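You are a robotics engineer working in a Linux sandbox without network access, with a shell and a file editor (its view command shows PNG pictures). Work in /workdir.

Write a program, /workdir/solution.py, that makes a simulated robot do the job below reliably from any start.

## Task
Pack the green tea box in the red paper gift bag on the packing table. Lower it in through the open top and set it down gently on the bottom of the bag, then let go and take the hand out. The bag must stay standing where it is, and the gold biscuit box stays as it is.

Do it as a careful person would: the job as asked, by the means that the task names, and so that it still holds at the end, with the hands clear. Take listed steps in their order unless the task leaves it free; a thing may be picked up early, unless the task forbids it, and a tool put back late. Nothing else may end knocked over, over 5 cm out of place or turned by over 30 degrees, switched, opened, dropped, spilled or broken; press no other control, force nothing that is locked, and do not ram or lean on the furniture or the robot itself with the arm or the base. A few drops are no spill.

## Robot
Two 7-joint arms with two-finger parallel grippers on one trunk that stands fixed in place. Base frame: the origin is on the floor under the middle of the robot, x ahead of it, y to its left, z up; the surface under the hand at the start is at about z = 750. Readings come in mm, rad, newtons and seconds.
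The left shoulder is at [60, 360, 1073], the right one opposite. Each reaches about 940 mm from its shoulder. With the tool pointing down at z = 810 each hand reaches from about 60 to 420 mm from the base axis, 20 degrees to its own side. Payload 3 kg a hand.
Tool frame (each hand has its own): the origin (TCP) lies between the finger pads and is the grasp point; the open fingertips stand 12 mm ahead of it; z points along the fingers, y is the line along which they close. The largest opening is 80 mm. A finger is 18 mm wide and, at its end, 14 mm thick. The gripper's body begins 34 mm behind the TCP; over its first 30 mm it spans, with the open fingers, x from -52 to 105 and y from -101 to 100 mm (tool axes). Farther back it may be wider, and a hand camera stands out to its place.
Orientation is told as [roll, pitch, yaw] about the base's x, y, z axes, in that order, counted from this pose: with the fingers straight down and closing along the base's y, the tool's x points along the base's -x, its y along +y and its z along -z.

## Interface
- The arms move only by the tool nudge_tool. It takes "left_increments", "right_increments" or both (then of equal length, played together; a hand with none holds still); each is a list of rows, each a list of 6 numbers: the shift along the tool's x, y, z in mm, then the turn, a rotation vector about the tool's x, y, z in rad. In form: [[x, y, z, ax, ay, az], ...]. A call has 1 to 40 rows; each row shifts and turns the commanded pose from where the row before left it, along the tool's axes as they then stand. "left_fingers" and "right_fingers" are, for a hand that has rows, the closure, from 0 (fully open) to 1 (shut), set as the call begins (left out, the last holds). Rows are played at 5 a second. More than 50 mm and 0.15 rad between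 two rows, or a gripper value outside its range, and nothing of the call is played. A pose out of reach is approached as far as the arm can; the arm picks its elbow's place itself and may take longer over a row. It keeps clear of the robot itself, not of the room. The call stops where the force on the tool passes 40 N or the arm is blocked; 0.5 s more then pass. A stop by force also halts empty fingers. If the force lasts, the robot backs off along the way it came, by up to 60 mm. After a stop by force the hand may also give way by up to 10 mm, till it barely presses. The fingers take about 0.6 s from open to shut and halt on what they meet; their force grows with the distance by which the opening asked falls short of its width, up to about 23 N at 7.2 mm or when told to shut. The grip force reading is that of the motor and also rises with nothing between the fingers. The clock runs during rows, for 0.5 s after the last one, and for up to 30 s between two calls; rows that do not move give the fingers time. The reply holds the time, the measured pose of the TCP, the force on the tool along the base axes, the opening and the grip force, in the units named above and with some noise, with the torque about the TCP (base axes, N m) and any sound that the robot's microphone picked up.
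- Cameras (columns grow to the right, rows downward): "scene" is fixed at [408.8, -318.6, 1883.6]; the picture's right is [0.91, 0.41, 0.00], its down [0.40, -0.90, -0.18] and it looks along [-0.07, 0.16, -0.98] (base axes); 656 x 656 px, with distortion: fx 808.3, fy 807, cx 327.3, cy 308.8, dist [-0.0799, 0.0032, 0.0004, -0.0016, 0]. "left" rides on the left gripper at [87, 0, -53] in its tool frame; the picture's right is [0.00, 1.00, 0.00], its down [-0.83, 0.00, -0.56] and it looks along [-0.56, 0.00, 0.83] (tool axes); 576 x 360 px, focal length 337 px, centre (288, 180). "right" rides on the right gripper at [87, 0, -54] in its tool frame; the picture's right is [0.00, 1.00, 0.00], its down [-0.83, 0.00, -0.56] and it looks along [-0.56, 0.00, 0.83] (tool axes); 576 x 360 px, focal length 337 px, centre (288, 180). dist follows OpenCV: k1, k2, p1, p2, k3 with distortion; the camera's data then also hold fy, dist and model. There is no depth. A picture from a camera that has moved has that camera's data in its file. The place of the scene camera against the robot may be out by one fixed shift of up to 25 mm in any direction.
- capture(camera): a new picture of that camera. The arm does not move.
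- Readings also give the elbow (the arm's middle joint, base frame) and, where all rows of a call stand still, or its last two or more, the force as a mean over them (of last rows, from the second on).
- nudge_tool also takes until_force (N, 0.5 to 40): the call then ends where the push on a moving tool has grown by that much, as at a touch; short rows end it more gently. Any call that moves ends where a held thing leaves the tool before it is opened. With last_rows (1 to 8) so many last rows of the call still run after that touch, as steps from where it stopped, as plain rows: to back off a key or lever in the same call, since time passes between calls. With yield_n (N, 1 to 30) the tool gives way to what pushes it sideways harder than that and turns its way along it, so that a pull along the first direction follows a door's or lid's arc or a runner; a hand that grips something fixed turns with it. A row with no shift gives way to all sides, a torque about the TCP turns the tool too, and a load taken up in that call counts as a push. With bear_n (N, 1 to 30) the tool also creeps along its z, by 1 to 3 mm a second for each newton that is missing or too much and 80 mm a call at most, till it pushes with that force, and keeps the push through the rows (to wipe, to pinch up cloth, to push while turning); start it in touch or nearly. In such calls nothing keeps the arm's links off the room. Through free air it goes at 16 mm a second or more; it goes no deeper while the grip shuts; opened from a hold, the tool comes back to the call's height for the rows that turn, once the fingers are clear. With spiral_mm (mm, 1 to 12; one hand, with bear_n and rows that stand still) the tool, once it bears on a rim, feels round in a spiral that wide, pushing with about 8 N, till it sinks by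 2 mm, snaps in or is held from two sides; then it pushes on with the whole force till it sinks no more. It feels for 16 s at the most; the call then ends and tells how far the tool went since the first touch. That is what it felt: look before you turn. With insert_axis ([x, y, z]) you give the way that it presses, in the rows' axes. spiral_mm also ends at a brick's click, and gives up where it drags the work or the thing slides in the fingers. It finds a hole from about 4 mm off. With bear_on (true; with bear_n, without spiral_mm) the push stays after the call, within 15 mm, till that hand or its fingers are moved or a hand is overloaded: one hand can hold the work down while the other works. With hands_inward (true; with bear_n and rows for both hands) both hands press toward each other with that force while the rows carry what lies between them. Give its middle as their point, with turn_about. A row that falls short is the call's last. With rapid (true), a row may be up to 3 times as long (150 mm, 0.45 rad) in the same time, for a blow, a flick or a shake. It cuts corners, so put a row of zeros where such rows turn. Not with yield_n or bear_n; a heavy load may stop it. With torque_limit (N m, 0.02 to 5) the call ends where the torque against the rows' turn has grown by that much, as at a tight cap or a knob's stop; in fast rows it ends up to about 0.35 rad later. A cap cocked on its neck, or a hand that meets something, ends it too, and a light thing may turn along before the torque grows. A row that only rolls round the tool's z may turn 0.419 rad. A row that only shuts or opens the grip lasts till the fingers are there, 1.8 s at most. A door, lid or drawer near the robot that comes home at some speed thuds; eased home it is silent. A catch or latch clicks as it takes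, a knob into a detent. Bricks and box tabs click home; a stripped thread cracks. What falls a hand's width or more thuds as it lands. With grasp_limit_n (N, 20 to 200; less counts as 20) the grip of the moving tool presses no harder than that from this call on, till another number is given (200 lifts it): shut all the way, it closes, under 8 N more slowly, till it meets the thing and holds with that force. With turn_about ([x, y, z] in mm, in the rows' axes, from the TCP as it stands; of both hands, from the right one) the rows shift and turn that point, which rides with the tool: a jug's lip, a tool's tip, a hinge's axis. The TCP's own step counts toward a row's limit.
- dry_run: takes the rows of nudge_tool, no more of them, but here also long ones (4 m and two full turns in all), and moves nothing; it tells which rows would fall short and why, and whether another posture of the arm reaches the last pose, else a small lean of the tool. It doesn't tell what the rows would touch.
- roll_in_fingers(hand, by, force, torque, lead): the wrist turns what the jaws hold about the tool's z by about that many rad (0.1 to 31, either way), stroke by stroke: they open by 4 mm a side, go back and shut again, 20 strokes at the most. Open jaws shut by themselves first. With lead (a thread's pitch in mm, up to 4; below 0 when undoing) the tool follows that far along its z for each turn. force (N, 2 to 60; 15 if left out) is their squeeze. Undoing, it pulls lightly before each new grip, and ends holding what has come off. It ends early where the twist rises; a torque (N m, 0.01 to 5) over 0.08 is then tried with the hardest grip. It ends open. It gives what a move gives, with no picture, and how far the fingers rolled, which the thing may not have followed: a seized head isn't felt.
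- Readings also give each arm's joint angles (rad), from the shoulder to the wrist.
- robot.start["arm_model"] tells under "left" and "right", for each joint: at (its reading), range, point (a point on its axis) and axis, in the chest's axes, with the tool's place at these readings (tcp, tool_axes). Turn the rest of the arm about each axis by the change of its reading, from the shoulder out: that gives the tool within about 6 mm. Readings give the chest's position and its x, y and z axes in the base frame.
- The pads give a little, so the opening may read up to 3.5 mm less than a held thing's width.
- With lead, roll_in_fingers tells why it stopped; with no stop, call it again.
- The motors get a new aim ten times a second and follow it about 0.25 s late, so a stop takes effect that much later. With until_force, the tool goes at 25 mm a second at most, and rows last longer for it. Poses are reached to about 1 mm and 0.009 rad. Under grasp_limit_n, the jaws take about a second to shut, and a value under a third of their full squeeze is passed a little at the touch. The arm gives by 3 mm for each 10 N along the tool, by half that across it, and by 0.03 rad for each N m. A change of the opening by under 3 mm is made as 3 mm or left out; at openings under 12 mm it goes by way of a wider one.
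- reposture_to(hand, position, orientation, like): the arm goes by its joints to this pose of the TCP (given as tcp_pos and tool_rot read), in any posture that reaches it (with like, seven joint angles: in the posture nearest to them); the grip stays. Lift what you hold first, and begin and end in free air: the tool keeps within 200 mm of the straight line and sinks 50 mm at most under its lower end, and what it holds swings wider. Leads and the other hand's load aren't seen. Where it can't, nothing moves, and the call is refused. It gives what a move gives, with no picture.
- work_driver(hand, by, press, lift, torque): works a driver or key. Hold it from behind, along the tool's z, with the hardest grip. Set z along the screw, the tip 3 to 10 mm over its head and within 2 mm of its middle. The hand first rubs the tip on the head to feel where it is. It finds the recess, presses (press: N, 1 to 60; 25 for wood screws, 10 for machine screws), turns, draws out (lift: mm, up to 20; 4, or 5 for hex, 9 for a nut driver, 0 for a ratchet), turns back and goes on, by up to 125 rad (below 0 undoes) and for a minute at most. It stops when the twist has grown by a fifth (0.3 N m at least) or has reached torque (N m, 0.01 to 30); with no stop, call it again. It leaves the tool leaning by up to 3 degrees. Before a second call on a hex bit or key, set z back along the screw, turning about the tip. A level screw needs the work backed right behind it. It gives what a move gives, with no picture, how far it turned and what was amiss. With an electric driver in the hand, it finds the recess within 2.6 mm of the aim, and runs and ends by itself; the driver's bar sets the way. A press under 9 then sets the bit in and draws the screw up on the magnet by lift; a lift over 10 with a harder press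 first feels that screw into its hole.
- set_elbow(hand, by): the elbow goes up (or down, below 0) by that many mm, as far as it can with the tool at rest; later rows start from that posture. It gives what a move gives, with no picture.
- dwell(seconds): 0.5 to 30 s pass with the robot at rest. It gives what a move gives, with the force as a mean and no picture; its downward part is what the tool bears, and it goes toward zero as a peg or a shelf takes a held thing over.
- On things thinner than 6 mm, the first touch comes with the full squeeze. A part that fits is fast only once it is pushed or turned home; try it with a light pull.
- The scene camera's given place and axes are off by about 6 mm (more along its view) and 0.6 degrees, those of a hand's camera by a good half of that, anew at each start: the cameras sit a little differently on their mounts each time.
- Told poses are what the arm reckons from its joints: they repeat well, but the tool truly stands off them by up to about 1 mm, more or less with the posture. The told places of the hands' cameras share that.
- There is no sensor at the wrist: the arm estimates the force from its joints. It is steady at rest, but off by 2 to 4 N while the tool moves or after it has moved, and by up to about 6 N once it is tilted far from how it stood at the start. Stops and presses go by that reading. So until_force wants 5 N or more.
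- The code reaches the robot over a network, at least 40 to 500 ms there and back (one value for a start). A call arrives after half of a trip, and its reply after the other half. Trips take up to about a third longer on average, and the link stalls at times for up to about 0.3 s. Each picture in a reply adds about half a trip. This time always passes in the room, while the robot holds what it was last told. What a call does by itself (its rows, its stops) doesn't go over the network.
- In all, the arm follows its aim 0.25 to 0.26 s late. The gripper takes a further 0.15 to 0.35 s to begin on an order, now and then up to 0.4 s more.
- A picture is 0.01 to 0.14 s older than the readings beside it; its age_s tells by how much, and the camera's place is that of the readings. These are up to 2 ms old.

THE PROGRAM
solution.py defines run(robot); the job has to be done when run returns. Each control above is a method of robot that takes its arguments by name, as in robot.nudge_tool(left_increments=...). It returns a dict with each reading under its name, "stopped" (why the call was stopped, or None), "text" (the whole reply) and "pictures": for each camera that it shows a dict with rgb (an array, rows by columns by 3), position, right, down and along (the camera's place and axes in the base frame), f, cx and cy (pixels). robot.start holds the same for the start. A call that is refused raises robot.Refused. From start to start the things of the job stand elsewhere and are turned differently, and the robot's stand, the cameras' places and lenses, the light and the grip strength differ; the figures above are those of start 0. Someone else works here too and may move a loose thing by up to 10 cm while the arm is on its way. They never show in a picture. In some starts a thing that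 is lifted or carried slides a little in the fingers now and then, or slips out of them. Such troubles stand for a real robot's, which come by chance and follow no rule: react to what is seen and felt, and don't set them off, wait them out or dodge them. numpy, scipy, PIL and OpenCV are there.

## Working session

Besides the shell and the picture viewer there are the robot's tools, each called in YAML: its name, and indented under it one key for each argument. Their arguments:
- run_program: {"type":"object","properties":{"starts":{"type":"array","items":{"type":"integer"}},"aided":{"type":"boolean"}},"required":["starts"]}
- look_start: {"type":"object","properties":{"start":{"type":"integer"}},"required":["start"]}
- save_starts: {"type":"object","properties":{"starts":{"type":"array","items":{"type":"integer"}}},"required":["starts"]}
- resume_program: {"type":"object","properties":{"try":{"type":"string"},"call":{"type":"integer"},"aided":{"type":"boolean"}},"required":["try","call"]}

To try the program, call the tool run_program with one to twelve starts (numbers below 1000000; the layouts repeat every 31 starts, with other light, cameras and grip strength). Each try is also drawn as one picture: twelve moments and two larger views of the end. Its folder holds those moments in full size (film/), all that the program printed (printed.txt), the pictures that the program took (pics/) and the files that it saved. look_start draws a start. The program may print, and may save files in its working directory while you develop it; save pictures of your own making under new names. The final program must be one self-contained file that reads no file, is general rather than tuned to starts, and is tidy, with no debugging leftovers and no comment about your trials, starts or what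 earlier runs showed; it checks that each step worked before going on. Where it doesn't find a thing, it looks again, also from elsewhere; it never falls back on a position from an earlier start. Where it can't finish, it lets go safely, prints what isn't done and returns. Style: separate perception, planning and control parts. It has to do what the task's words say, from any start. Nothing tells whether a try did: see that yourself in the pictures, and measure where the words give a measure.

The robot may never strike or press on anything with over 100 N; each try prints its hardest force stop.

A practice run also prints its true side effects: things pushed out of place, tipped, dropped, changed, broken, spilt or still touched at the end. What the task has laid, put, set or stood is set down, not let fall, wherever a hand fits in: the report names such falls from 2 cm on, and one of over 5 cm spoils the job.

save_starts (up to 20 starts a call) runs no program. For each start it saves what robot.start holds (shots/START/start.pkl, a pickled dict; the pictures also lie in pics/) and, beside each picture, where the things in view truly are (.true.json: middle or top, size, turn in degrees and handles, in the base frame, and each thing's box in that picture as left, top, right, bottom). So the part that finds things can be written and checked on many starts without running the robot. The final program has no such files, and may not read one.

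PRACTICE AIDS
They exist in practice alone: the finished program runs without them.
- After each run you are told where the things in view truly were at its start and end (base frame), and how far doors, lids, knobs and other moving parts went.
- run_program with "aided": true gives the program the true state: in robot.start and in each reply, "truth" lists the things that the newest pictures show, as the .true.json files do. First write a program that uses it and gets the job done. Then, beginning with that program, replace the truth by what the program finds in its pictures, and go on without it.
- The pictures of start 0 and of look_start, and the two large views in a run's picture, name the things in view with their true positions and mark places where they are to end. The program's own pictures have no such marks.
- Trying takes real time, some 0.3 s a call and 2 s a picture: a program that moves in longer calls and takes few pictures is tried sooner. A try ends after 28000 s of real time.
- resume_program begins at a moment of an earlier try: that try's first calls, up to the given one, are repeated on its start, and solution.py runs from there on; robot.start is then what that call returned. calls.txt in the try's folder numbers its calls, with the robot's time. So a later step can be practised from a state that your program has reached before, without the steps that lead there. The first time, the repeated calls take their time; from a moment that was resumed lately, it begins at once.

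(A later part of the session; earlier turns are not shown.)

```bash
cd /workdir && cat src/2_planning.py | sed -n 1,400p
```

```text
# ======================================================================================================
# Planning
# ======================================================================================================

FULL_OPENING = 80.0
CAMERA_IN_TOOL = np.array([87.0, 0.0, -54.0])
CAMERA_SLANT = np.radians(34.2)     # between the hand camera's view and the fingers
LOOK_AHEAD = np.radians(8.5)        # the middle of the picture's free part lies this far above its centre
TRAVEL_Z = RIM_Z + 45.0             # the lowest point of hand and load stays above this on the way
FLOORS = (TABLE_Z + 20.0, TABLE_Z + 150.0, TRAVEL_Z)    # a load goes no higher than it has to
SLIDE_FLOOR = TABLE_Z + 35.0        # lower down, a load that has slid in the fingers may meet the table
PARKING_Z, PARKING_RADIUS = RIM_Z + 280.0, 320.0        # of an idle hand, from its shoulder
PILLAR_SIZE = (150.0, 150.0, 480.0)                     # what of an arm stays round its shoulder in any posture
SWIVELS = (0.0, 0.5, -0.5)          # turns of the upper arm that give different postures for one pose
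STAND_OFF = 85.0                    # from where a grasp is checked, along the fingers
RELEASE_OPENING, PEN_OPENING = 56.0, 44.0
AMPLE = 12.0                        # the room left to things that are not to be touched
MARGINS = ((AMPLE, 6.0), (1.0,), (-8.0,))               # less will do where things stand too close for more

PACKING_LEAN = np.radians(22.0)
PACKING_OFFSET, PACKING_DEPTH = 28.0, 9.0     # the grip's place: behind the box's middle, below its top
ENTRY_ALONG = 56.0                            # the hand passes between the cord handle and the bag's end

# The way in: the TCP's place across the bag, its height, and how much of an eased lean may still be left.
# The box enters in the middle, the hand steps back to let the camera in, then forward for its rear housing.
ENTRY = ((-28, 460, 1.0), (-28, 370, 0.8), (-28, 310, 0.45), (-51, 292, 0), (-51, 268, 0), (-39, 248, 0), (-39, 225, 0),
         (-43, 180, 0))

# Tipping a flat box up: one fingertip hooks behind it while the other presses on its top. Each row holds the
# box's turn, the hook's shift outward and upward from its circle round the front edge, and the hand's roll.
HOOK = np.array([0.0, -40.0, 12.0])
HOOK_BEARING, HOOK_RADIUS, PIVOT_AHEAD = np.radians(19.8), 95.7, 50.0
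TIPPING = ((0, -13, 5, -9), (0, 0, 5, -9), (0, 0, -8.5, -9), (0, 0, -8.5, -9), (12, 0, -8.5, 3), (24, 0, -8, 15),
           (36, 0, -5, 27), (48, 0, -1, 35), (60, 0, 0, 36), (72, 0, 2, 36), (86, 0, 6, 36))

# Dragging a box under the fingertips: they lean, so as to bear on it with an edge, and turn it only along a wide bend.
FINGERTIP = np.array([9.0, 7.0, 12.0])
DRAG_OPENINGS, DRAG_BEND, DRAG_MISS = (64.0, 30.0), 120.0, 15.0

# Spheres (x, y, z, radius) in the tool's frame: palm, rear housing, camera, flange and wrist; then one finger.
HAND_SPHERES = np.array([*([0, y, z, 26] for y in (-76, -38, 0, 38, 76) for z in (-61, -88)),
                         [-40, 0, -65, 23], [92.5, 0, -68, 18.5], [55, 0, -85, 12],
                         [0, 70, -133, 27], [0, -70, -133, 27],
                         [0, 0, -140, 46], [0, 0, -190, 50], [0, 0, -240, 50]], float)
FINGER_SPHERES = np.array([*([x, 7, z, 7] for x in (-3, 3) for z in (4, -7)),
                           [0, 11, -19, 10], [0, 15, -31, 11]], float)
BOX_EDGES = np.array([p for p in product(np.linspace(-0.5, 0.5, 5), repeat=3) if np.sum(np.abs(p) == 0.5) > 1])


@dataclass
class Scene:
    bag: Bag = None
    tea: Block = None
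    gold: Block = None
    clutter: Clutter = None

    @property
    def bystanders(self):
        """What no part of the robot may touch while it handles the tea box."""
        return [thing for thing in (self.bag and self.bag.block, self.gold, self.clutter) if thing]

    @property
    def everything(self):
        return self.bystanders + [self.tea] * bool(self.tea)


def as_spheres(points):
    return np.column_stack([points, np.zeros(len(points))])


def edge_spheres(box):
    return as_spheres(box.centre + (BOX_EDGES * box.size) @ box.axes.T)


def hand_spheres(pose, opening):
    finger = FINGER_SPHERES + [0, opening / 2, 0, 0]
    spheres = np.vstack([HAND_SPHERES, finger, finger * [1, -1, 1, 1]])
    return np.column_stack([pose.point + spheres[:, :3] @ pose.axes.T, spheres[:, 3]])


def lowest(spheres):
    return np.min(spheres[:, 2] - spheres[:, 3])


def gap_to(spheres, obstacles):
    return min((np.min(obstacle.distance(spheres[:, :3]) - spheres[:, 3]) for obstacle in obstacles), default=np.inf)


def gap_between(spheres, others):
    return np.min(cdist(spheres[:, :3], others[:, :3]) - spheres[:, 3:] - others[:, 3])


def first_of(plans):
    return next(filter(None, plans), None)


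# ---- One arm -----------------------------------------------------------------------------------------

class Chain:
    """The kinematics of one arm."""

    def __init__(self, hand, model, chest, joints, tool):
        self.hand, self.tool = hand, Frame(np.zeros(3), np.eye(3))
        self.outward = 1.0 if hand == "left" else -1.0
        self.rest = np.array(model["at"], float)
        self.points = chest.point + np.array(model["point"]) @ chest.axes.T
        self.axes = np.array(model["axis"]) @ chest.axes.T
        self.axes /= np.linalg.norm(self.axes, axis=1, keepdims=True)
        self.low, self.high = (np.array(model["range"]) + [0.15, -0.15]).T
        self.middle = (self.low + self.high) / 2
        self.low[[3, 5]] = 0.62, 0.2        # a straight elbow or wrist can't follow a line
        self.pillars = [Block.resting(self.shoulder * [1, side, 1], 0.0, PILLAR_SIZE) for side in (1, -1)]
        self.twists = np.zeros((len(self.rest), 4, 4))
        self.twists[:, :3, :3] = np.cross(np.eye(3), self.axes[:, None])
        self.twists[:, :3, 3] = np.cross(self.points, self.axes)
        moved = self.forward(joints)[2]
        self.tool = Frame((tool.point - moved.point) @ moved.axes, moved.axes.T @ tool.axes)
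        points, _, stretched = self.forward(np.where(np.arange(len(joints)) == 3, self.low, joints))
        self.span = np.linalg.norm(points[5] - self.shoulder)
        self.wrist = (points[5] - stretched.point) @ stretched.axes

    @property
    def shoulder(self):
        return self.points[0]

    def forward(self, joints):
        """The points and axes of the joints, and the tool's frame."""
        angles = (joints - self.rest)[:, None, None]
        turns = np.eye(4) + np.sin(angles) * self.twists + (1 - np.cos(angles)) * (self.twists @ self.twists)
        links = np.array(list(accumulate(turns, np.matmul)))
        turned, shifts = links[:, :3, :3], links[:, :3, 3]
        return ((turned @ self.points[..., None])[..., 0] + shifts, (turned @ self.axes[..., None])[..., 0],
                Frame(turned[-1] @ self.tool.point + shifts[-1], turned[-1] @ self.tool.axes))

    def is_too_far(self, pose):
        """Whether the wrist would have to be farther from the shoulder than the arm is long."""
        x, y, z = (self.shoulder - pose.point) @ pose.axes
        return np.hypot(np.hypot(x, y) - np.hypot(*self.wrist[:2]), z - self.wrist[2]) > self.span + 3.0

    def track(self, joints, pose, length=500.0):
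        """The nearest joints that give the pose, or None."""
        for _ in range(10):
            points, axes, tool = self.forward(joints)
            turn = cv2.Rodrigues(pose.axes @ tool.axes.T)[0][:, 0]
            error = np.concatenate([(pose.point - tool.point) / length, turn])
            if np.linalg.norm(error) < 2e-3:
                return joints
            jacobian = np.hstack([np.cross(axes, tool.point - points) / length, axes]).T
            joints = joints + jacobian.T @ np.linalg.solve(jacobian @ jacobian.T + 1e-4 * np.eye(6), error)
        return None

    def link_spheres(self, joints):
        points, axes, _ = self.forward(joints)
        wrist, bulge = points[5], -78 * self.outward * axes[5]
        upper_arm = np.linspace(points[0], points[2], 4)[1:]
        forearm = np.linspace(points[3], wrist, 5)[:-1] + np.outer([0, 0.2, 0.6, 0.9], bulge)
        centres = np.vstack([upper_arm, forearm, wrist, wrist + bulge / 2, wrist + bulge])
        return np.column_stack([centres, [70] * 3 + [70, 60, 45, 42] + [52] * 3])


@dataclass(frozen=True, eq=False)
class Stance:
    """An arm's state: where it is, how far its fingers are open and what they hold, in the tool's frame."""
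    chain: Chain
    pose: Pose
    joints: np.ndarray
    opening: float = FULL_OPENING
    load: Block = None

    def tool_spheres(self, pose):
        """Hand and load, were the hand in that pose."""
        hand = hand_spheres(pose, self.opening)
        return np.vstack([hand, edge_spheres(self.load.carried_by(pose))]) if self.load else hand

    @cached_property
    def spheres(self):
        return np.vstack([self.tool_spheres(self.pose), self.chain.link_spheres(self.joints)])

    def room_to_pillars(self, margin):
        """What is left over the room that hand and wrist need from them, and the forearm from the other arm's."""
        hand, forearm, wrist = self.spheres[:len(HAND_SPHERES)], self.spheres[-7:-3], self.spheres[-3:]
        own, other = self.chain.pillars
        return min(gap_to(hand, [own, other]) - 50.0, gap_to(wrist, [own, other]) - 10.0,
                   gap_to(forearm, [other]) - (55.0 if margin >= AMPLE / 2 else 15.0))

    def above(self, pose, floor=TRAVEL_Z):
        """That pose, raised as far as hand and load need to be above the floor."""
        return pose.shifted(max(floor - lowest(self.tool_spheres(pose)), 0) * UP)


@dataclass
class Motion:
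    start: Stance
    waypoints: list
    stances: list     # close together along the way

    @property
    def hand(self):
        return self.start.chain.hand

    @property
    def end(self):
        return self.stances[-1]

    @property
    def spheres(self):
        return np.vstack([stance.spheres for stance in self.stances])

    def keeps_clear(self, obstacles, margin):
        """Whether it stays that far from each obstacle, or draws away from one that it begins nearer to."""
        for obstacle in obstacles:
            at_start = gap_to(self.start.spheres, [obstacle]) - 1.0
            for stance in self.stances:
                gone = flat_distance(stance.pose.point, self.start.pose.point)
                if gap_to(stance.spheres, [obstacle]) < min(margin, at_start + 0.1 * gone):
                    return False
        least = min(0.0, self.start.room_to_pillars(margin) - 1.0)
        return (lowest(self.spheres) > TABLE_Z - 10.0
                and all(stance.room_to_pillars(margin) > least for stance in self.stances))


def follow(stance, waypoints):
    """The motion along the waypoints, or None if the arm can't make it."""
    if any(map(stance.chain.is_too_far, waypoints)):
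        return None
    low, high = np.minimum(stance.chain.low, stance.joints - 0.02), np.maximum(stance.chain.high, stance.joints + 0.02)
    stances = [stance]
    for waypoint in waypoints:
        for pose in stances[-1].pose.steps_to(waypoint, 25.0 if stance.load else 50.0, 0.25):
            joints = stance.chain.track(stances[-1].joints, pose)
            if joints is None or np.any((joints < low) | (joints > high)):
                return None
            stances.append(replace(stance, pose=pose, joints=joints))
    return Motion(stance, list(waypoints), stances[1:])


def plainest(stance, target, swivel):
    """The arm in its plainest posture, facing the target, with the upper arm turned by swivel."""
    chain = stance.chain
    joints = np.array([azimuth(target - chain.shoulder) - swivel, 0.0, swivel, 1.6, 0.0, 1.5, chain.middle[6]])
    return replace(stance, pose=Pose.of(chain.forward(joints)[2]), joints=joints)


def repostured(stance, swivel):
    """The same pose, reached from the plainest posture; or None."""
    motion = follow(plainest(stance, stance.pose.point, swivel), [stance.pose])
    return motion and motion.end


# ---- Free motions ------------------------------------------------------------------------------------

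def plan_travel(stance, goal, obstacles, margin=AMPLE, floor=TRAVEL_Z):
    """Up to the floor, over and down to the goal, turning whichever way round the wrist allows."""
    start, end = stance.above(stance.pose, floor), stance.above(goal, floor)
    if stance.chain.is_too_far(goal) or stance.chain.is_too_far(end):
        return None
    short = wrap(end.heading - start.heading)
    inward = at_height(stance.chain.shoulder - (start.point + end.point) / 2, 0)
    swings = [short] + [short - np.copysign(2 * np.pi, short)] * (floor >= TRAVEL_Z)
    for detour, swing in product((0.0, 0.2, -0.3), swings):
        over = [start.towards(end, share, swing).shifted(np.sin(np.pi * share) * detour * inward)
                for share in np.linspace(0, 1, 7)]
        motion = follow(stance, [stance.above(pose, floor) for pose in over] + [goal])
        if motion and motion.keeps_clear(obstacles, margin):
            return motion
    return None


def can_leave(stance, way, obstacles, margin):
    """Whether the arm can go that way and then straight up."""
    motion = follow(stance, way + [stance.above(way[-1])])
    return bool(motion) and motion.keeps_clear(obstacles, margin)


def plan_stroke(stance, way, obstacles, margin):
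    """The motion along that way, if it keeps clear and the arm can rise from its end."""
    motion = follow(stance, way)
    clear = motion and motion.keeps_clear(obstacles, margin) and can_leave(motion.end, way[-1:], obstacles, margin)
    return motion if clear else None


def plan_lift(stance, obstacles):
    """Take hand and load up over the bag's height, drifting away from whatever stands close."""
    def crowding(motion):
        gaps = np.array([gap_to(passing.spheres, obstacles) for passing in motion.stances])
        return np.sum(np.maximum(25.0 - gaps, 0) ** 2) + flat_distance(stance.pose.point, motion.end.pose.point)

    drifts = [np.zeros(3)] + [25.0 * direction(stance.pose.heading + k * np.pi / 4) for k in range(8)]
    raised = (stance.pose.shifted(drift + 60 * UP) for drift in drifts)
    motions = (follow(stance, [pose, stance.above(pose)]) for pose in raised)
    return min(filter(None, motions), key=crowding, default=None)


def look_pose(target, heading, distance, slant):
    """The pose whose camera sees the target from that distance, and that far from straight above on its own side."""
    pose = Pose(target + distance * (np.cos(slant) * UP + np.sin(slant) * direction(heading)),
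                heading, slant - CAMERA_SLANT + LOOK_AHEAD)
    return pose.shifted(-pose.axes @ CAMERA_IN_TOOL)


def plan_look(stances, target, headings, distance, obstacles):
    """A motion to see the target from as nearly above as an arm can; earlier stances are preferred."""
    for slants, stance in product(((0, -12, 12), (-24, 24, -36, 36)), stances):
        near_first = sorted(headings, key=lambda heading: abs(wrap(heading - stance.pose.heading)))
        for slant, heading in product(np.radians(slants), near_first):
            goal = stance.above(look_pose(target, heading, distance, slant), TRAVEL_Z + 30)
            motion = plan_travel(stance, goal, obstacles)
            if motion:
                return motion
    return None


def plan_giving_way(idle, busy, swept, obstacles, margin):
    """The shortest motion that takes the idle arm out of the space that the busy one is going to sweep.

    The hand ends high and near its own shoulder, where no furniture stands; it rises last if the busy arm is above it.
    """
    shoulder = at_height(idle.chain.shoulder, PARKING_Z)
    bearing, needed = azimuth(idle.pose.point - shoulder), min(margin, gap_between(idle.spheres, busy.spheres)) - 10
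    for swing, turn in product(idle.chain.outward * np.radians(np.arange(0, 130, 10)), (0.0, 1.0, -1.0)):
        pose = Pose(shoulder + PARKING_RADIUS * direction(bearing + swing), idle.pose.heading + swing + turn, 0.0)
        if gap_between(idle.tool_spheres(pose), swept) < margin + 30:
            continue
        for z in (PARKING_Z, idle.above(pose.raised_to(TRAVEL_Z)).point[2]):
            away = plan_travel(idle, pose.raised_to(z), obstacles)
            motion = away and follow(idle, away.waypoints + [pose])
            if (motion and gap_between(motion.end.spheres, swept) > margin
                    and gap_between(motion.spheres, busy.spheres) > needed):
                return motion
    return None


# ---- Picking up and putting down ---------------------------------------------------------------------

@dataclass(frozen=True, eq=False)
class Grip:
    """How the fingers take a resting box, or the pen, across its width."""
    heading: float      # about the box's length, one way or the other
    lean: float
    offset: float       # of the TCP from the box's middle, away from the camera
    depth: float        # of the TCP below the box's top
    opening: float

    def on(self, box):
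        heading = self.heading + wrap(box.yaw - self.heading, np.pi)
        top = box.centre + box.size[2] / 2 * UP
        return Pose(top - self.offset * direction(heading) - self.depth * UP, heading, self.lean)


@dataclass
class Pick:
    grip: Grip
    approach: Motion
    descent: Motion
    loaded: Stance


def hand_sweep(pose, opening):
    """The space that the open hand needs between a pose and its stand-off."""
    return np.vstack([hand_spheres(pose.backed(back), opening) for back in np.linspace(0, STAND_OFF, 7)])


def hand_fits(grip, thing, obstacles, margin):
    spheres = hand_sweep(grip.on(thing), grip.opening)
    return gap_to(spheres, obstacles) > margin and gap_to(spheres, [thing]) > 2.0


def plan_pick(stance, grip, thing, obstacles, margin):
    if not hand_fits(grip, thing, obstacles, margin):
        return None
    pose = grip.on(thing)
    approach = plan_travel(replace(stance, opening=grip.opening), pose.backed(STAND_OFF), obstacles + [thing], margin)
    descent = approach and follow(approach.end, [pose])
    if not descent or not descent.keeps_clear(obstacles, margin):
        return None
    return Pick(grip, approach, descent, replace(descent.end, opening=thing.size[1], load=thing.seen_from(pose)))


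def resting_pose(pose, load):
    """That pose at the height at which the load touches the table."""
    return pose.shifted((TABLE_Z - load.carried_by(pose).corners[:, 2].min()) * UP)


def level_lean(pose, load):
    """The lean nearest to the pose's at which the load stands level."""
    height_axis = load.carried_by(pose).axes[:, 2]
    return pose.lean - wrap(np.arctan2(height_axis @ direction(pose.heading), height_axis[2]), np.pi / 2)


def as_resting(box):
    """A level box with its sides named as it rests."""
    upward = int(np.argmax(np.abs(box.axes[2])))
    length, width = sorted(set(range(3)) - {upward}, key=lambda axis: -box.size[axis])
    size = tuple(box.size[axis] for axis in (length, width, upward))
    return Block.resting(box.centre, azimuth(box.axes[:, length]), size)


def pose_to_put(load, place, heading, lean):
    """A pose that has the load's middle over that place."""
    pose = Pose(np.zeros(3), heading, lean)
```

```bash
cd /workdir && cat src/2_planning.py | sed -n 400,740p
```

```text
    pose = Pose(np.zeros(3), heading, lean)
    return pose.shifted(at_height(place - load.carried_by(pose).centre, TABLE_Z))


def has_room_to_put(pose, load, obstacles, margin):
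    resting = resting_pose(pose, load)
    spheres = np.vstack([hand_sweep(resting, RELEASE_OPENING), edge_spheres(load.carried_by(resting))])
    return gap_to(spheres, obstacles) > margin


def plan_put(stance, pose, obstacles, margin, floor):
    """Carry the load to above where it rests with the hand in that pose; the rest of the way down is felt."""
    if not has_room_to_put(pose, stance.load, obstacles, margin):
        return None
    resting = resting_pose(pose, stance.load)
    motion = plan_travel(stance, stance.above(resting, min(floor, SLIDE_FLOOR)), obstacles, margin, floor)
    freed = motion and replace(motion.end, opening=RELEASE_OPENING, load=None)
    return motion if freed and can_leave(freed, [resting, resting.backed(STAND_OFF)], obstacles, margin) else None


# ---- Into the bag ------------------------------------------------------------------------------------

@dataclass(frozen=True, eq=False)
class Entry:
    """One of the ways into the bag."""
    side: int           # towards which end
    twist: float        # turns the camera towards the bag's middle
    ease: float         # less lean above the bag, where the arm reaches less far

    def waypoints(self, bag, lean=PACKING_LEAN):
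        heading = bag.yaw + np.pi / 2 + self.side * self.twist
        return [Pose(bag.point(self.side * ENTRY_ALONG, across - 60 * np.sin(self.ease * share), height),
                     heading, lean - self.ease * share) for across, height, share in ENTRY]


@dataclass
class Packing:
    entry: Entry
    carry: Motion
    descent: Motion
    rim_gap: float      # between wrist and rim when the box stands on the bottom


def plan_packing(stance, scene):
    """Carry the held box over the bag and lower it to the bottom, by the plainest way that leaves the wrist room."""
    rim, packings = as_spheres(scene.bag.rim_points + 4 * UP), []
    for ease, twist in product(np.radians([0, 10, 20]), np.radians([5, 13])):
        for entry in (Entry(side, twist, ease) for side in (1, -1)):
            waypoints = entry.waypoints(scene.bag)
            carry = plan_travel(stance, waypoints[0], scene.bystanders)
            descent = carry and follow(carry.end, waypoints[1:] + [resting_pose(waypoints[-1], stance.load)])
            if descent:
                rim_gap = gap_between(stance.chain.link_spheres(descent.end.joints), rim)
                packings.append(Packing(entry, carry, descent, rim_gap))
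        if any(packing.rim_gap > -4.0 for packing in packings):
            break
    usable = [packing for packing in packings if packing.rim_gap > -10.0]
    return max(usable, key=lambda packing: packing.rim_gap, default=None)


def packing_grips(box):
    return [Grip(box.yaw + flip, PACKING_LEAN, PACKING_OFFSET, PACKING_DEPTH, opening)
            for opening, flip in product((70.0, 54.0), (0.0, np.pi))]


def can_pack(stance, scene):
    """Whether that arm could lower the box into the bag at all."""
    box = Block.resting(np.zeros(2), 0.0, UPRIGHT)
    loaded = replace(stance, opening=UPRIGHT[1], load=box.seen_from(packing_grips(box)[0].on(box)))
    return any(plan_packing(plainest(loaded, scene.bag.centre, swivel), scene) for swivel in SWIVELS)


# ---- The next step -----------------------------------------------------------------------------------

@dataclass
class Pack:
    """Take the upright box into the bag."""
    pick: Pick
    lift: Motion


@dataclass
class Move:
    """Take a thing and put it down elsewhere or another way up."""
    pick: Pick
    carry: Motion


@dataclass
class Tip:
    """Turn the flat box, which is too wide to grip, onto its side."""
    approach: Motion
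    stroke: Motion
    after: Block


@dataclass
class Drag:
    """Slide the box over the table under the fingertips."""
    approach: Motion
    stroke: Motion
    after: Block


def shifting_grips(box):
    """Grips for taking the box elsewhere as it is, the plainest first, each with the lean at which it is let go."""
    leans, offsets = (0, -20, 20, -35, 35, -50), (0, 18, -18, 35, -35)
    holds = sorted(product(leans, offsets), key=lambda hold: abs(hold[0]) + abs(hold[1]))
    return [(Grip(box.yaw + flip, np.radians(lean), offset, depth, opening), np.radians(lean))
            for (opening, depth), (lean, offset), flip in product(((70.0, 14.0), (54.0, 9.0)), holds, (0.0, np.pi))]


def standing_grips(box):
    """Grips near one end of a box on its side, each with the lean at which the box then stands upright."""
    return [(Grip(box.yaw + flip, lean, -np.sign(lean) * 45.0, 22.0, opening), lean - np.sign(lean) * np.pi / 2)
            for opening, lean, flip in product((70.0, 56.0), np.radians([-45, 35, -55, -35]), (0.0, np.pi))]


def tipping_way(box, outward, side):
    pivot = at_height(box.centre, TABLE_Z) + PIVOT_AHEAD * direction(outward)
    way = []
    for turn, ahead, higher, roll in TIPPING:
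        bearing = HOOK_BEARING + np.radians(turn)
        hook = (pivot + (ahead - HOOK_RADIUS * np.cos(bearing)) * direction(outward)
                + (higher + HOOK_RADIUS * np.sin(bearing)) * UP)
        pose = Pose(hook, outward + side * np.pi / 2, 0.0, side * np.radians(roll))
        way.append(pose.shifted(-pose.axes @ (HOOK * [1, side, 1])))
    return way


def pressing_poses(box, opening):
    """Poses in which both fingertips touch the box's top, the most central and upright first."""
    spots = [box.axes @ [along, across, box.size[2] / 2] for along, across in product((0, 40, -40), (0, 22, -22))]
    for spot, lean, bearing in product(sorted(spots, key=np.linalg.norm), np.radians([15, -15, 30, -30, 45, -45]),
                                       np.radians(np.arange(90, 450, 30))):
        pose = Pose(box.centre + spot, box.yaw + bearing, lean)
        tips = pose.point + np.outer([1, -1], (opening / 2 + FINGERTIP[1]) * pose.axes[:, 1])
        if np.all(box.distance(tips - 10 * UP) < -5.0):
            yield pose.shifted(-pose.axes @ (FINGERTIP * [np.sign(lean), 0, 1]))


def sliding_path(box, goal):
    turn = wrap(goal.yaw - box.yaw, np.pi)
    return [Block.resting(box.centre + share * (goal.centre - box.centre), box.yaw + share * turn, box.size)
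            for share in np.linspace(0, 1, 9)]


def can_slide(box, goal, obstacles):
    """Whether the way is long enough for the turn, and leaves room or at least no less than there is."""
    if flat_distance(box.centre, goal.centre) < 20 + DRAG_BEND * abs(wrap(goal.yaw - box.yaw, np.pi)):
        return False
    gaps = (gap_to(edge_spheres(block), obstacles) for block in sliding_path(box, goal))
    needed = min(AMPLE / 2, next(gaps) - 1.0)
    return all(gap > needed for gap in gaps)


class StepPlanner:
    """Finds the step that takes the tea box on: from flat to its side, from there upright, from there into the bag.

    Where there is no room or no reach for that, the box is first shifted to a place that has both.
    """

    def __init__(self, stances, packers):
        self.stances = stances
        self.packing_stances = [stance for stance in stances if stance.chain.hand in packers]
        self.readiness = {}

    def next_step(self, scene):
        plans = {FLAT: (self.tipping, self.dragging), ON_SIDE: (self.standing_up, self.shifting, self.dragging),
                 UPRIGHT: (self.packing, self.shifting)}[scene.tea.size]
        return first_of(plan(scene, margin) for margins in MARGINS for plan in plans for margin in margins)

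    def is_ready(self, scene):
        """Whether the box could be taken on from there with room to spare."""
        place = (*scene.tea.centre.round(), round(wrap(scene.tea.yaw, np.pi), 2))
        if place not in self.readiness:
            onward = {FLAT: self.tipping, ON_SIDE: self.standing_up, UPRIGHT: self.packing}[scene.tea.size]
            self.readiness[place] = bool(onward(scene, AMPLE + 5))
        return self.readiness[place]

    def is_ready_round(self, goal, scene):
        """Whether the box is ready at that goal, and also where it misses it by a little."""
        misses = [np.zeros(3)] + [DRAG_MISS * direction(k * np.pi / 2) for k in range(4)]
        return all(self.is_ready(replace(scene, tea=replace(goal, centre=goal.centre + miss))) for miss in misses)

    @staticmethod
    def free_places(scene, size, stances):
        """Bare places for a box of that size within easy reach of those arms; near and roomy ones first."""
        places = level_grid(30.0, TABLE_Z).reshape(-1, 3)
        reach = cdist(places[:, :2], [stance.chain.shoulder[:2] for stance in stances])
        room = np.min([thing.distance(places) for thing in scene.bystanders], axis=0) - np.hypot(*size[:2]) / 2
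        crowding = np.interp(room, (0.0, 60.0, 130.0), (270.0, 90.0, 0.0))
        cost = np.linalg.norm(places - scene.tea.centre, axis=1) + crowding
        usable = np.any((reach > 330) & (reach < 690), axis=1) & (room > 5.0)
        return places[usable][np.argsort(cost[usable])]

    def packing(self, scene, margin):
        for stance, grip in product(self.packing_stances, packing_grips(scene.tea)):
            pick = plan_pick(stance, grip, scene.tea, scene.bystanders, margin)
            lift = pick and plan_lift(pick.loaded, scene.bystanders)
            if lift and plan_packing(lift.end, scene):
                return Pack(pick, lift)
        return None

    def picks(self, grips, scene, margin):
        """The first few picks from each stance with those grips, each with its lean for letting go."""
        for stance in self.stances:
            picks = ((plan_pick(stance, grip, scene.tea, scene.bystanders, margin), lean) for grip, lean in grips)
            yield from islice((pair for pair in picks if pair[0]), 3)

    def endings(self, loaded, lean, scene):
        """Poses at which the held box can be let go, each with the scene that it leaves; short ways first."""
        size = as_resting(loaded.load.carried_by(replace(loaded.pose, lean=lean))).size
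        places = self.free_places(scene, size, self.packing_stances)[:60]
        swings = [0, 45, -45, 90, -90] + [135, -135, 170, -170] * (size != scene.tea.size)
        options = sorted(product(enumerate(places), swings), key=lambda option: option[0][0] + abs(option[1]) / 15)
        for (_, place), swing in options:
            pose = pose_to_put(loaded.load, place, loaded.pose.heading + np.radians(swing), lean)
            after = replace(scene, tea=Block.resting(place, pose.heading, size))
            grips = packing_grips(after.tea) if size == UPRIGHT else dict(standing_grips(after.tea))
            if ((size != scene.tea.size or displacement(after.tea, scene.tea, 65.0) > 20.0)
                    and has_room_to_put(pose, loaded.load, scene.bystanders, AMPLE)
                    and any(hand_fits(grip, after.tea, scene.bystanders, AMPLE + 5) for grip in grips)):
                yield pose, after

    def moving(self, grips, scene, margin):
        choices = ((pick, *ending) for pick, lean in self.picks(grips, scene, margin)
                   for ending in islice(self.endings(pick.loaded, lean, scene), 70))
        for floor, same_choices in zip(FLOORS, tee(choices, len(FLOORS))):
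            for pick, pose, after in same_choices:
                carry = plan_put(pick.loaded, pose, scene.bystanders, AMPLE, floor)
                if carry and self.is_ready(after):
                    return Move(pick, carry)
        return None

    def shifting(self, scene, margin):
        return self.moving(shifting_grips(scene.tea), scene, margin)

    def standing_up(self, scene, margin):
        return self.moving(standing_grips(scene.tea), scene, margin)

    def stroking(self, way, opening, scene, margin):
        """The approach to a way of the open fingers and the stroke along it, or None."""
        stances = [replace(stance, opening=opening) for stance in self.stances
                   if not any(map(stance.chain.is_too_far, way))]
        if not stances or gap_to(np.vstack([hand_spheres(pose, opening) for pose in way]), scene.bystanders) < margin:
            return None
        for chain in dict.fromkeys(stance.chain for stance in stances):
            trial = repostured(Stance(chain, way[0], chain.rest), 0.0)
            for stance in stances if trial and follow(trial, way[1:]) else ():
                approach = stance.chain is chain and plan_travel(stance, way[0], scene.everything, margin)
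                stroke = approach and plan_stroke(approach.end, way[1:], scene.bystanders, margin)
                if stroke:
                    return approach, stroke
        return None

    def tipping(self, scene, margin):
        box = scene.tea
        landings = {outward: Block.resting(box.centre + (PIVOT_AHEAD + 30) * direction(outward), box.yaw, ON_SIDE)
                    for outward in (box.yaw + np.pi / 2, box.yaw - np.pi / 2)}
        room = {outward: gap_to(edge_spheres(landed), scene.bystanders) for outward, landed in landings.items()}
        for outward, side in product(sorted(room, key=room.get, reverse=True), (1, -1)):
            way = tipping_way(box, outward, side)
            way = [way[0].shifted(STAND_OFF * UP), *way, way[-1].shifted(STAND_OFF * UP)]
            motions = room[outward] > max(margin, 1.0) and self.stroking(way, FULL_OPENING, scene, margin)
            if motions:
                return Tip(*motions, landings[outward])
        return None

    def drag_goals(self, scene):
        """Where the box could slide: to where it can be taken on, else one slide short of that, else to more room."""
        box, obstacles, direct, indirect = scene.tea, scene.bystanders, [], []
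        places = self.free_places(scene, box.size, self.stances)[:150]
        for place, turn in product(places, np.radians([0, 30, -30, 60, -60, 89])):
            goal = Block.resting(place, box.yaw + turn, box.size)
            if can_slide(box, goal, obstacles):
                direct.append(goal)
                if self.is_ready_round(goal, scene):
                    yield goal
            else:
                indirect.append(goal)
        yield from (goal for goal in direct if self.is_ready(replace(scene, tea=goal)))
        targets = list(islice((goal for goal in indirect if self.is_ready(replace(scene, tea=goal))), 6))
        stopovers = (goal for goal in direct if any(can_slide(goal, target, obstacles) for target in targets))
        yield from islice(stopovers, 20)
        rooms = {goal: gap_to(edge_spheres(goal), obstacles) for goal in [box] + direct}
        yield from sorted((goal for goal in direct if rooms[goal] > rooms[box] + 15), key=rooms.get, reverse=True)[:20]

    def dragging(self, scene, margin):
        presses = ((opening, pose) for opening in DRAG_OPENINGS for pose in pressing_poses(scene.tea, opening)
                   if not all(stance.chain.is_too_far(pose) for stance in self.stances)
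                   and gap_to(hand_sweep(pose, opening), scene.bystanders) > margin)
        presses = list(islice(presses, 80))
        for goal in islice(self.drag_goals(scene), 40) if presses else ():
            for opening, pose in presses:
                way = [pose.going_with(scene.tea, box) for box in sliding_path(scene.tea, goal)]
                way = [pose.backed(STAND_OFF), *way, way[-1].shifted(STAND_OFF * UP)]
                motions = self.stroking(way, opening, scene, margin)
                if motions:
                    return Drag(*motions, goal)
        return None


def poses_to_put_back(stance, taken_from, scene):
    """Where a held box can be let go: where it came from, or else at the nearest free places."""
    yield taken_from
    endings = StepPlanner([stance], [stance.chain.hand]).endings(stance, level_lean(taken_from, stance.load), scene)
    yield from (pose for pose, _ in islice(endings, 20))


# ---- Laying the pen back -----------------------------------------------------------------------------

def is_in_place(thing, before):
    return flat_distance(thing.centre, before.centre) < 30.0 and abs(wrap(thing.yaw - before.yaw)) < np.radians(18)


def pen_grips(pen):
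    """Grips with the fingertips just above the table, the plainest first."""
    holds = sorted(product((0, -20, 20, -35, 35, -50), (0, 20, -20, 40, -40)), key=lambda hold: np.abs(hold).sum())
    for (lean, offset), flip in product(holds, (0.0, np.pi)):
        lean = np.radians(lean)
        height = 2.0 + FINGERTIP @ [abs(np.sin(lean)), 0, np.cos(lean)]
        yield Grip(pen.yaw + flip, lean, offset, PEN[2] - height, PEN_OPENING)


def plan_pen_return(stances, pen, before, obstacles):
    """The move that lays the pen as it lay before, or nearly so; or None."""
    places = [before.centre] + [before.centre + 18.0 * direction(before.yaw + k * np.pi / 4) for k in range(8)]
    for margin, floor, stance, grip in product((AMPLE, 6.0, 1.0), FLOORS, stances, pen_grips(pen)):
        pick = plan_pick(stance, grip, pen, obstacles, margin)
        for place in places if pick else ():
            pose = pose_to_put(pick.loaded.load, place, grip.heading + before.yaw - pen.yaw, grip.lean)
            carry = plan_put(pick.loaded, pose, obstacles, margin, floor)
            if carry:
                return Move(pick, carry)
    return None
```

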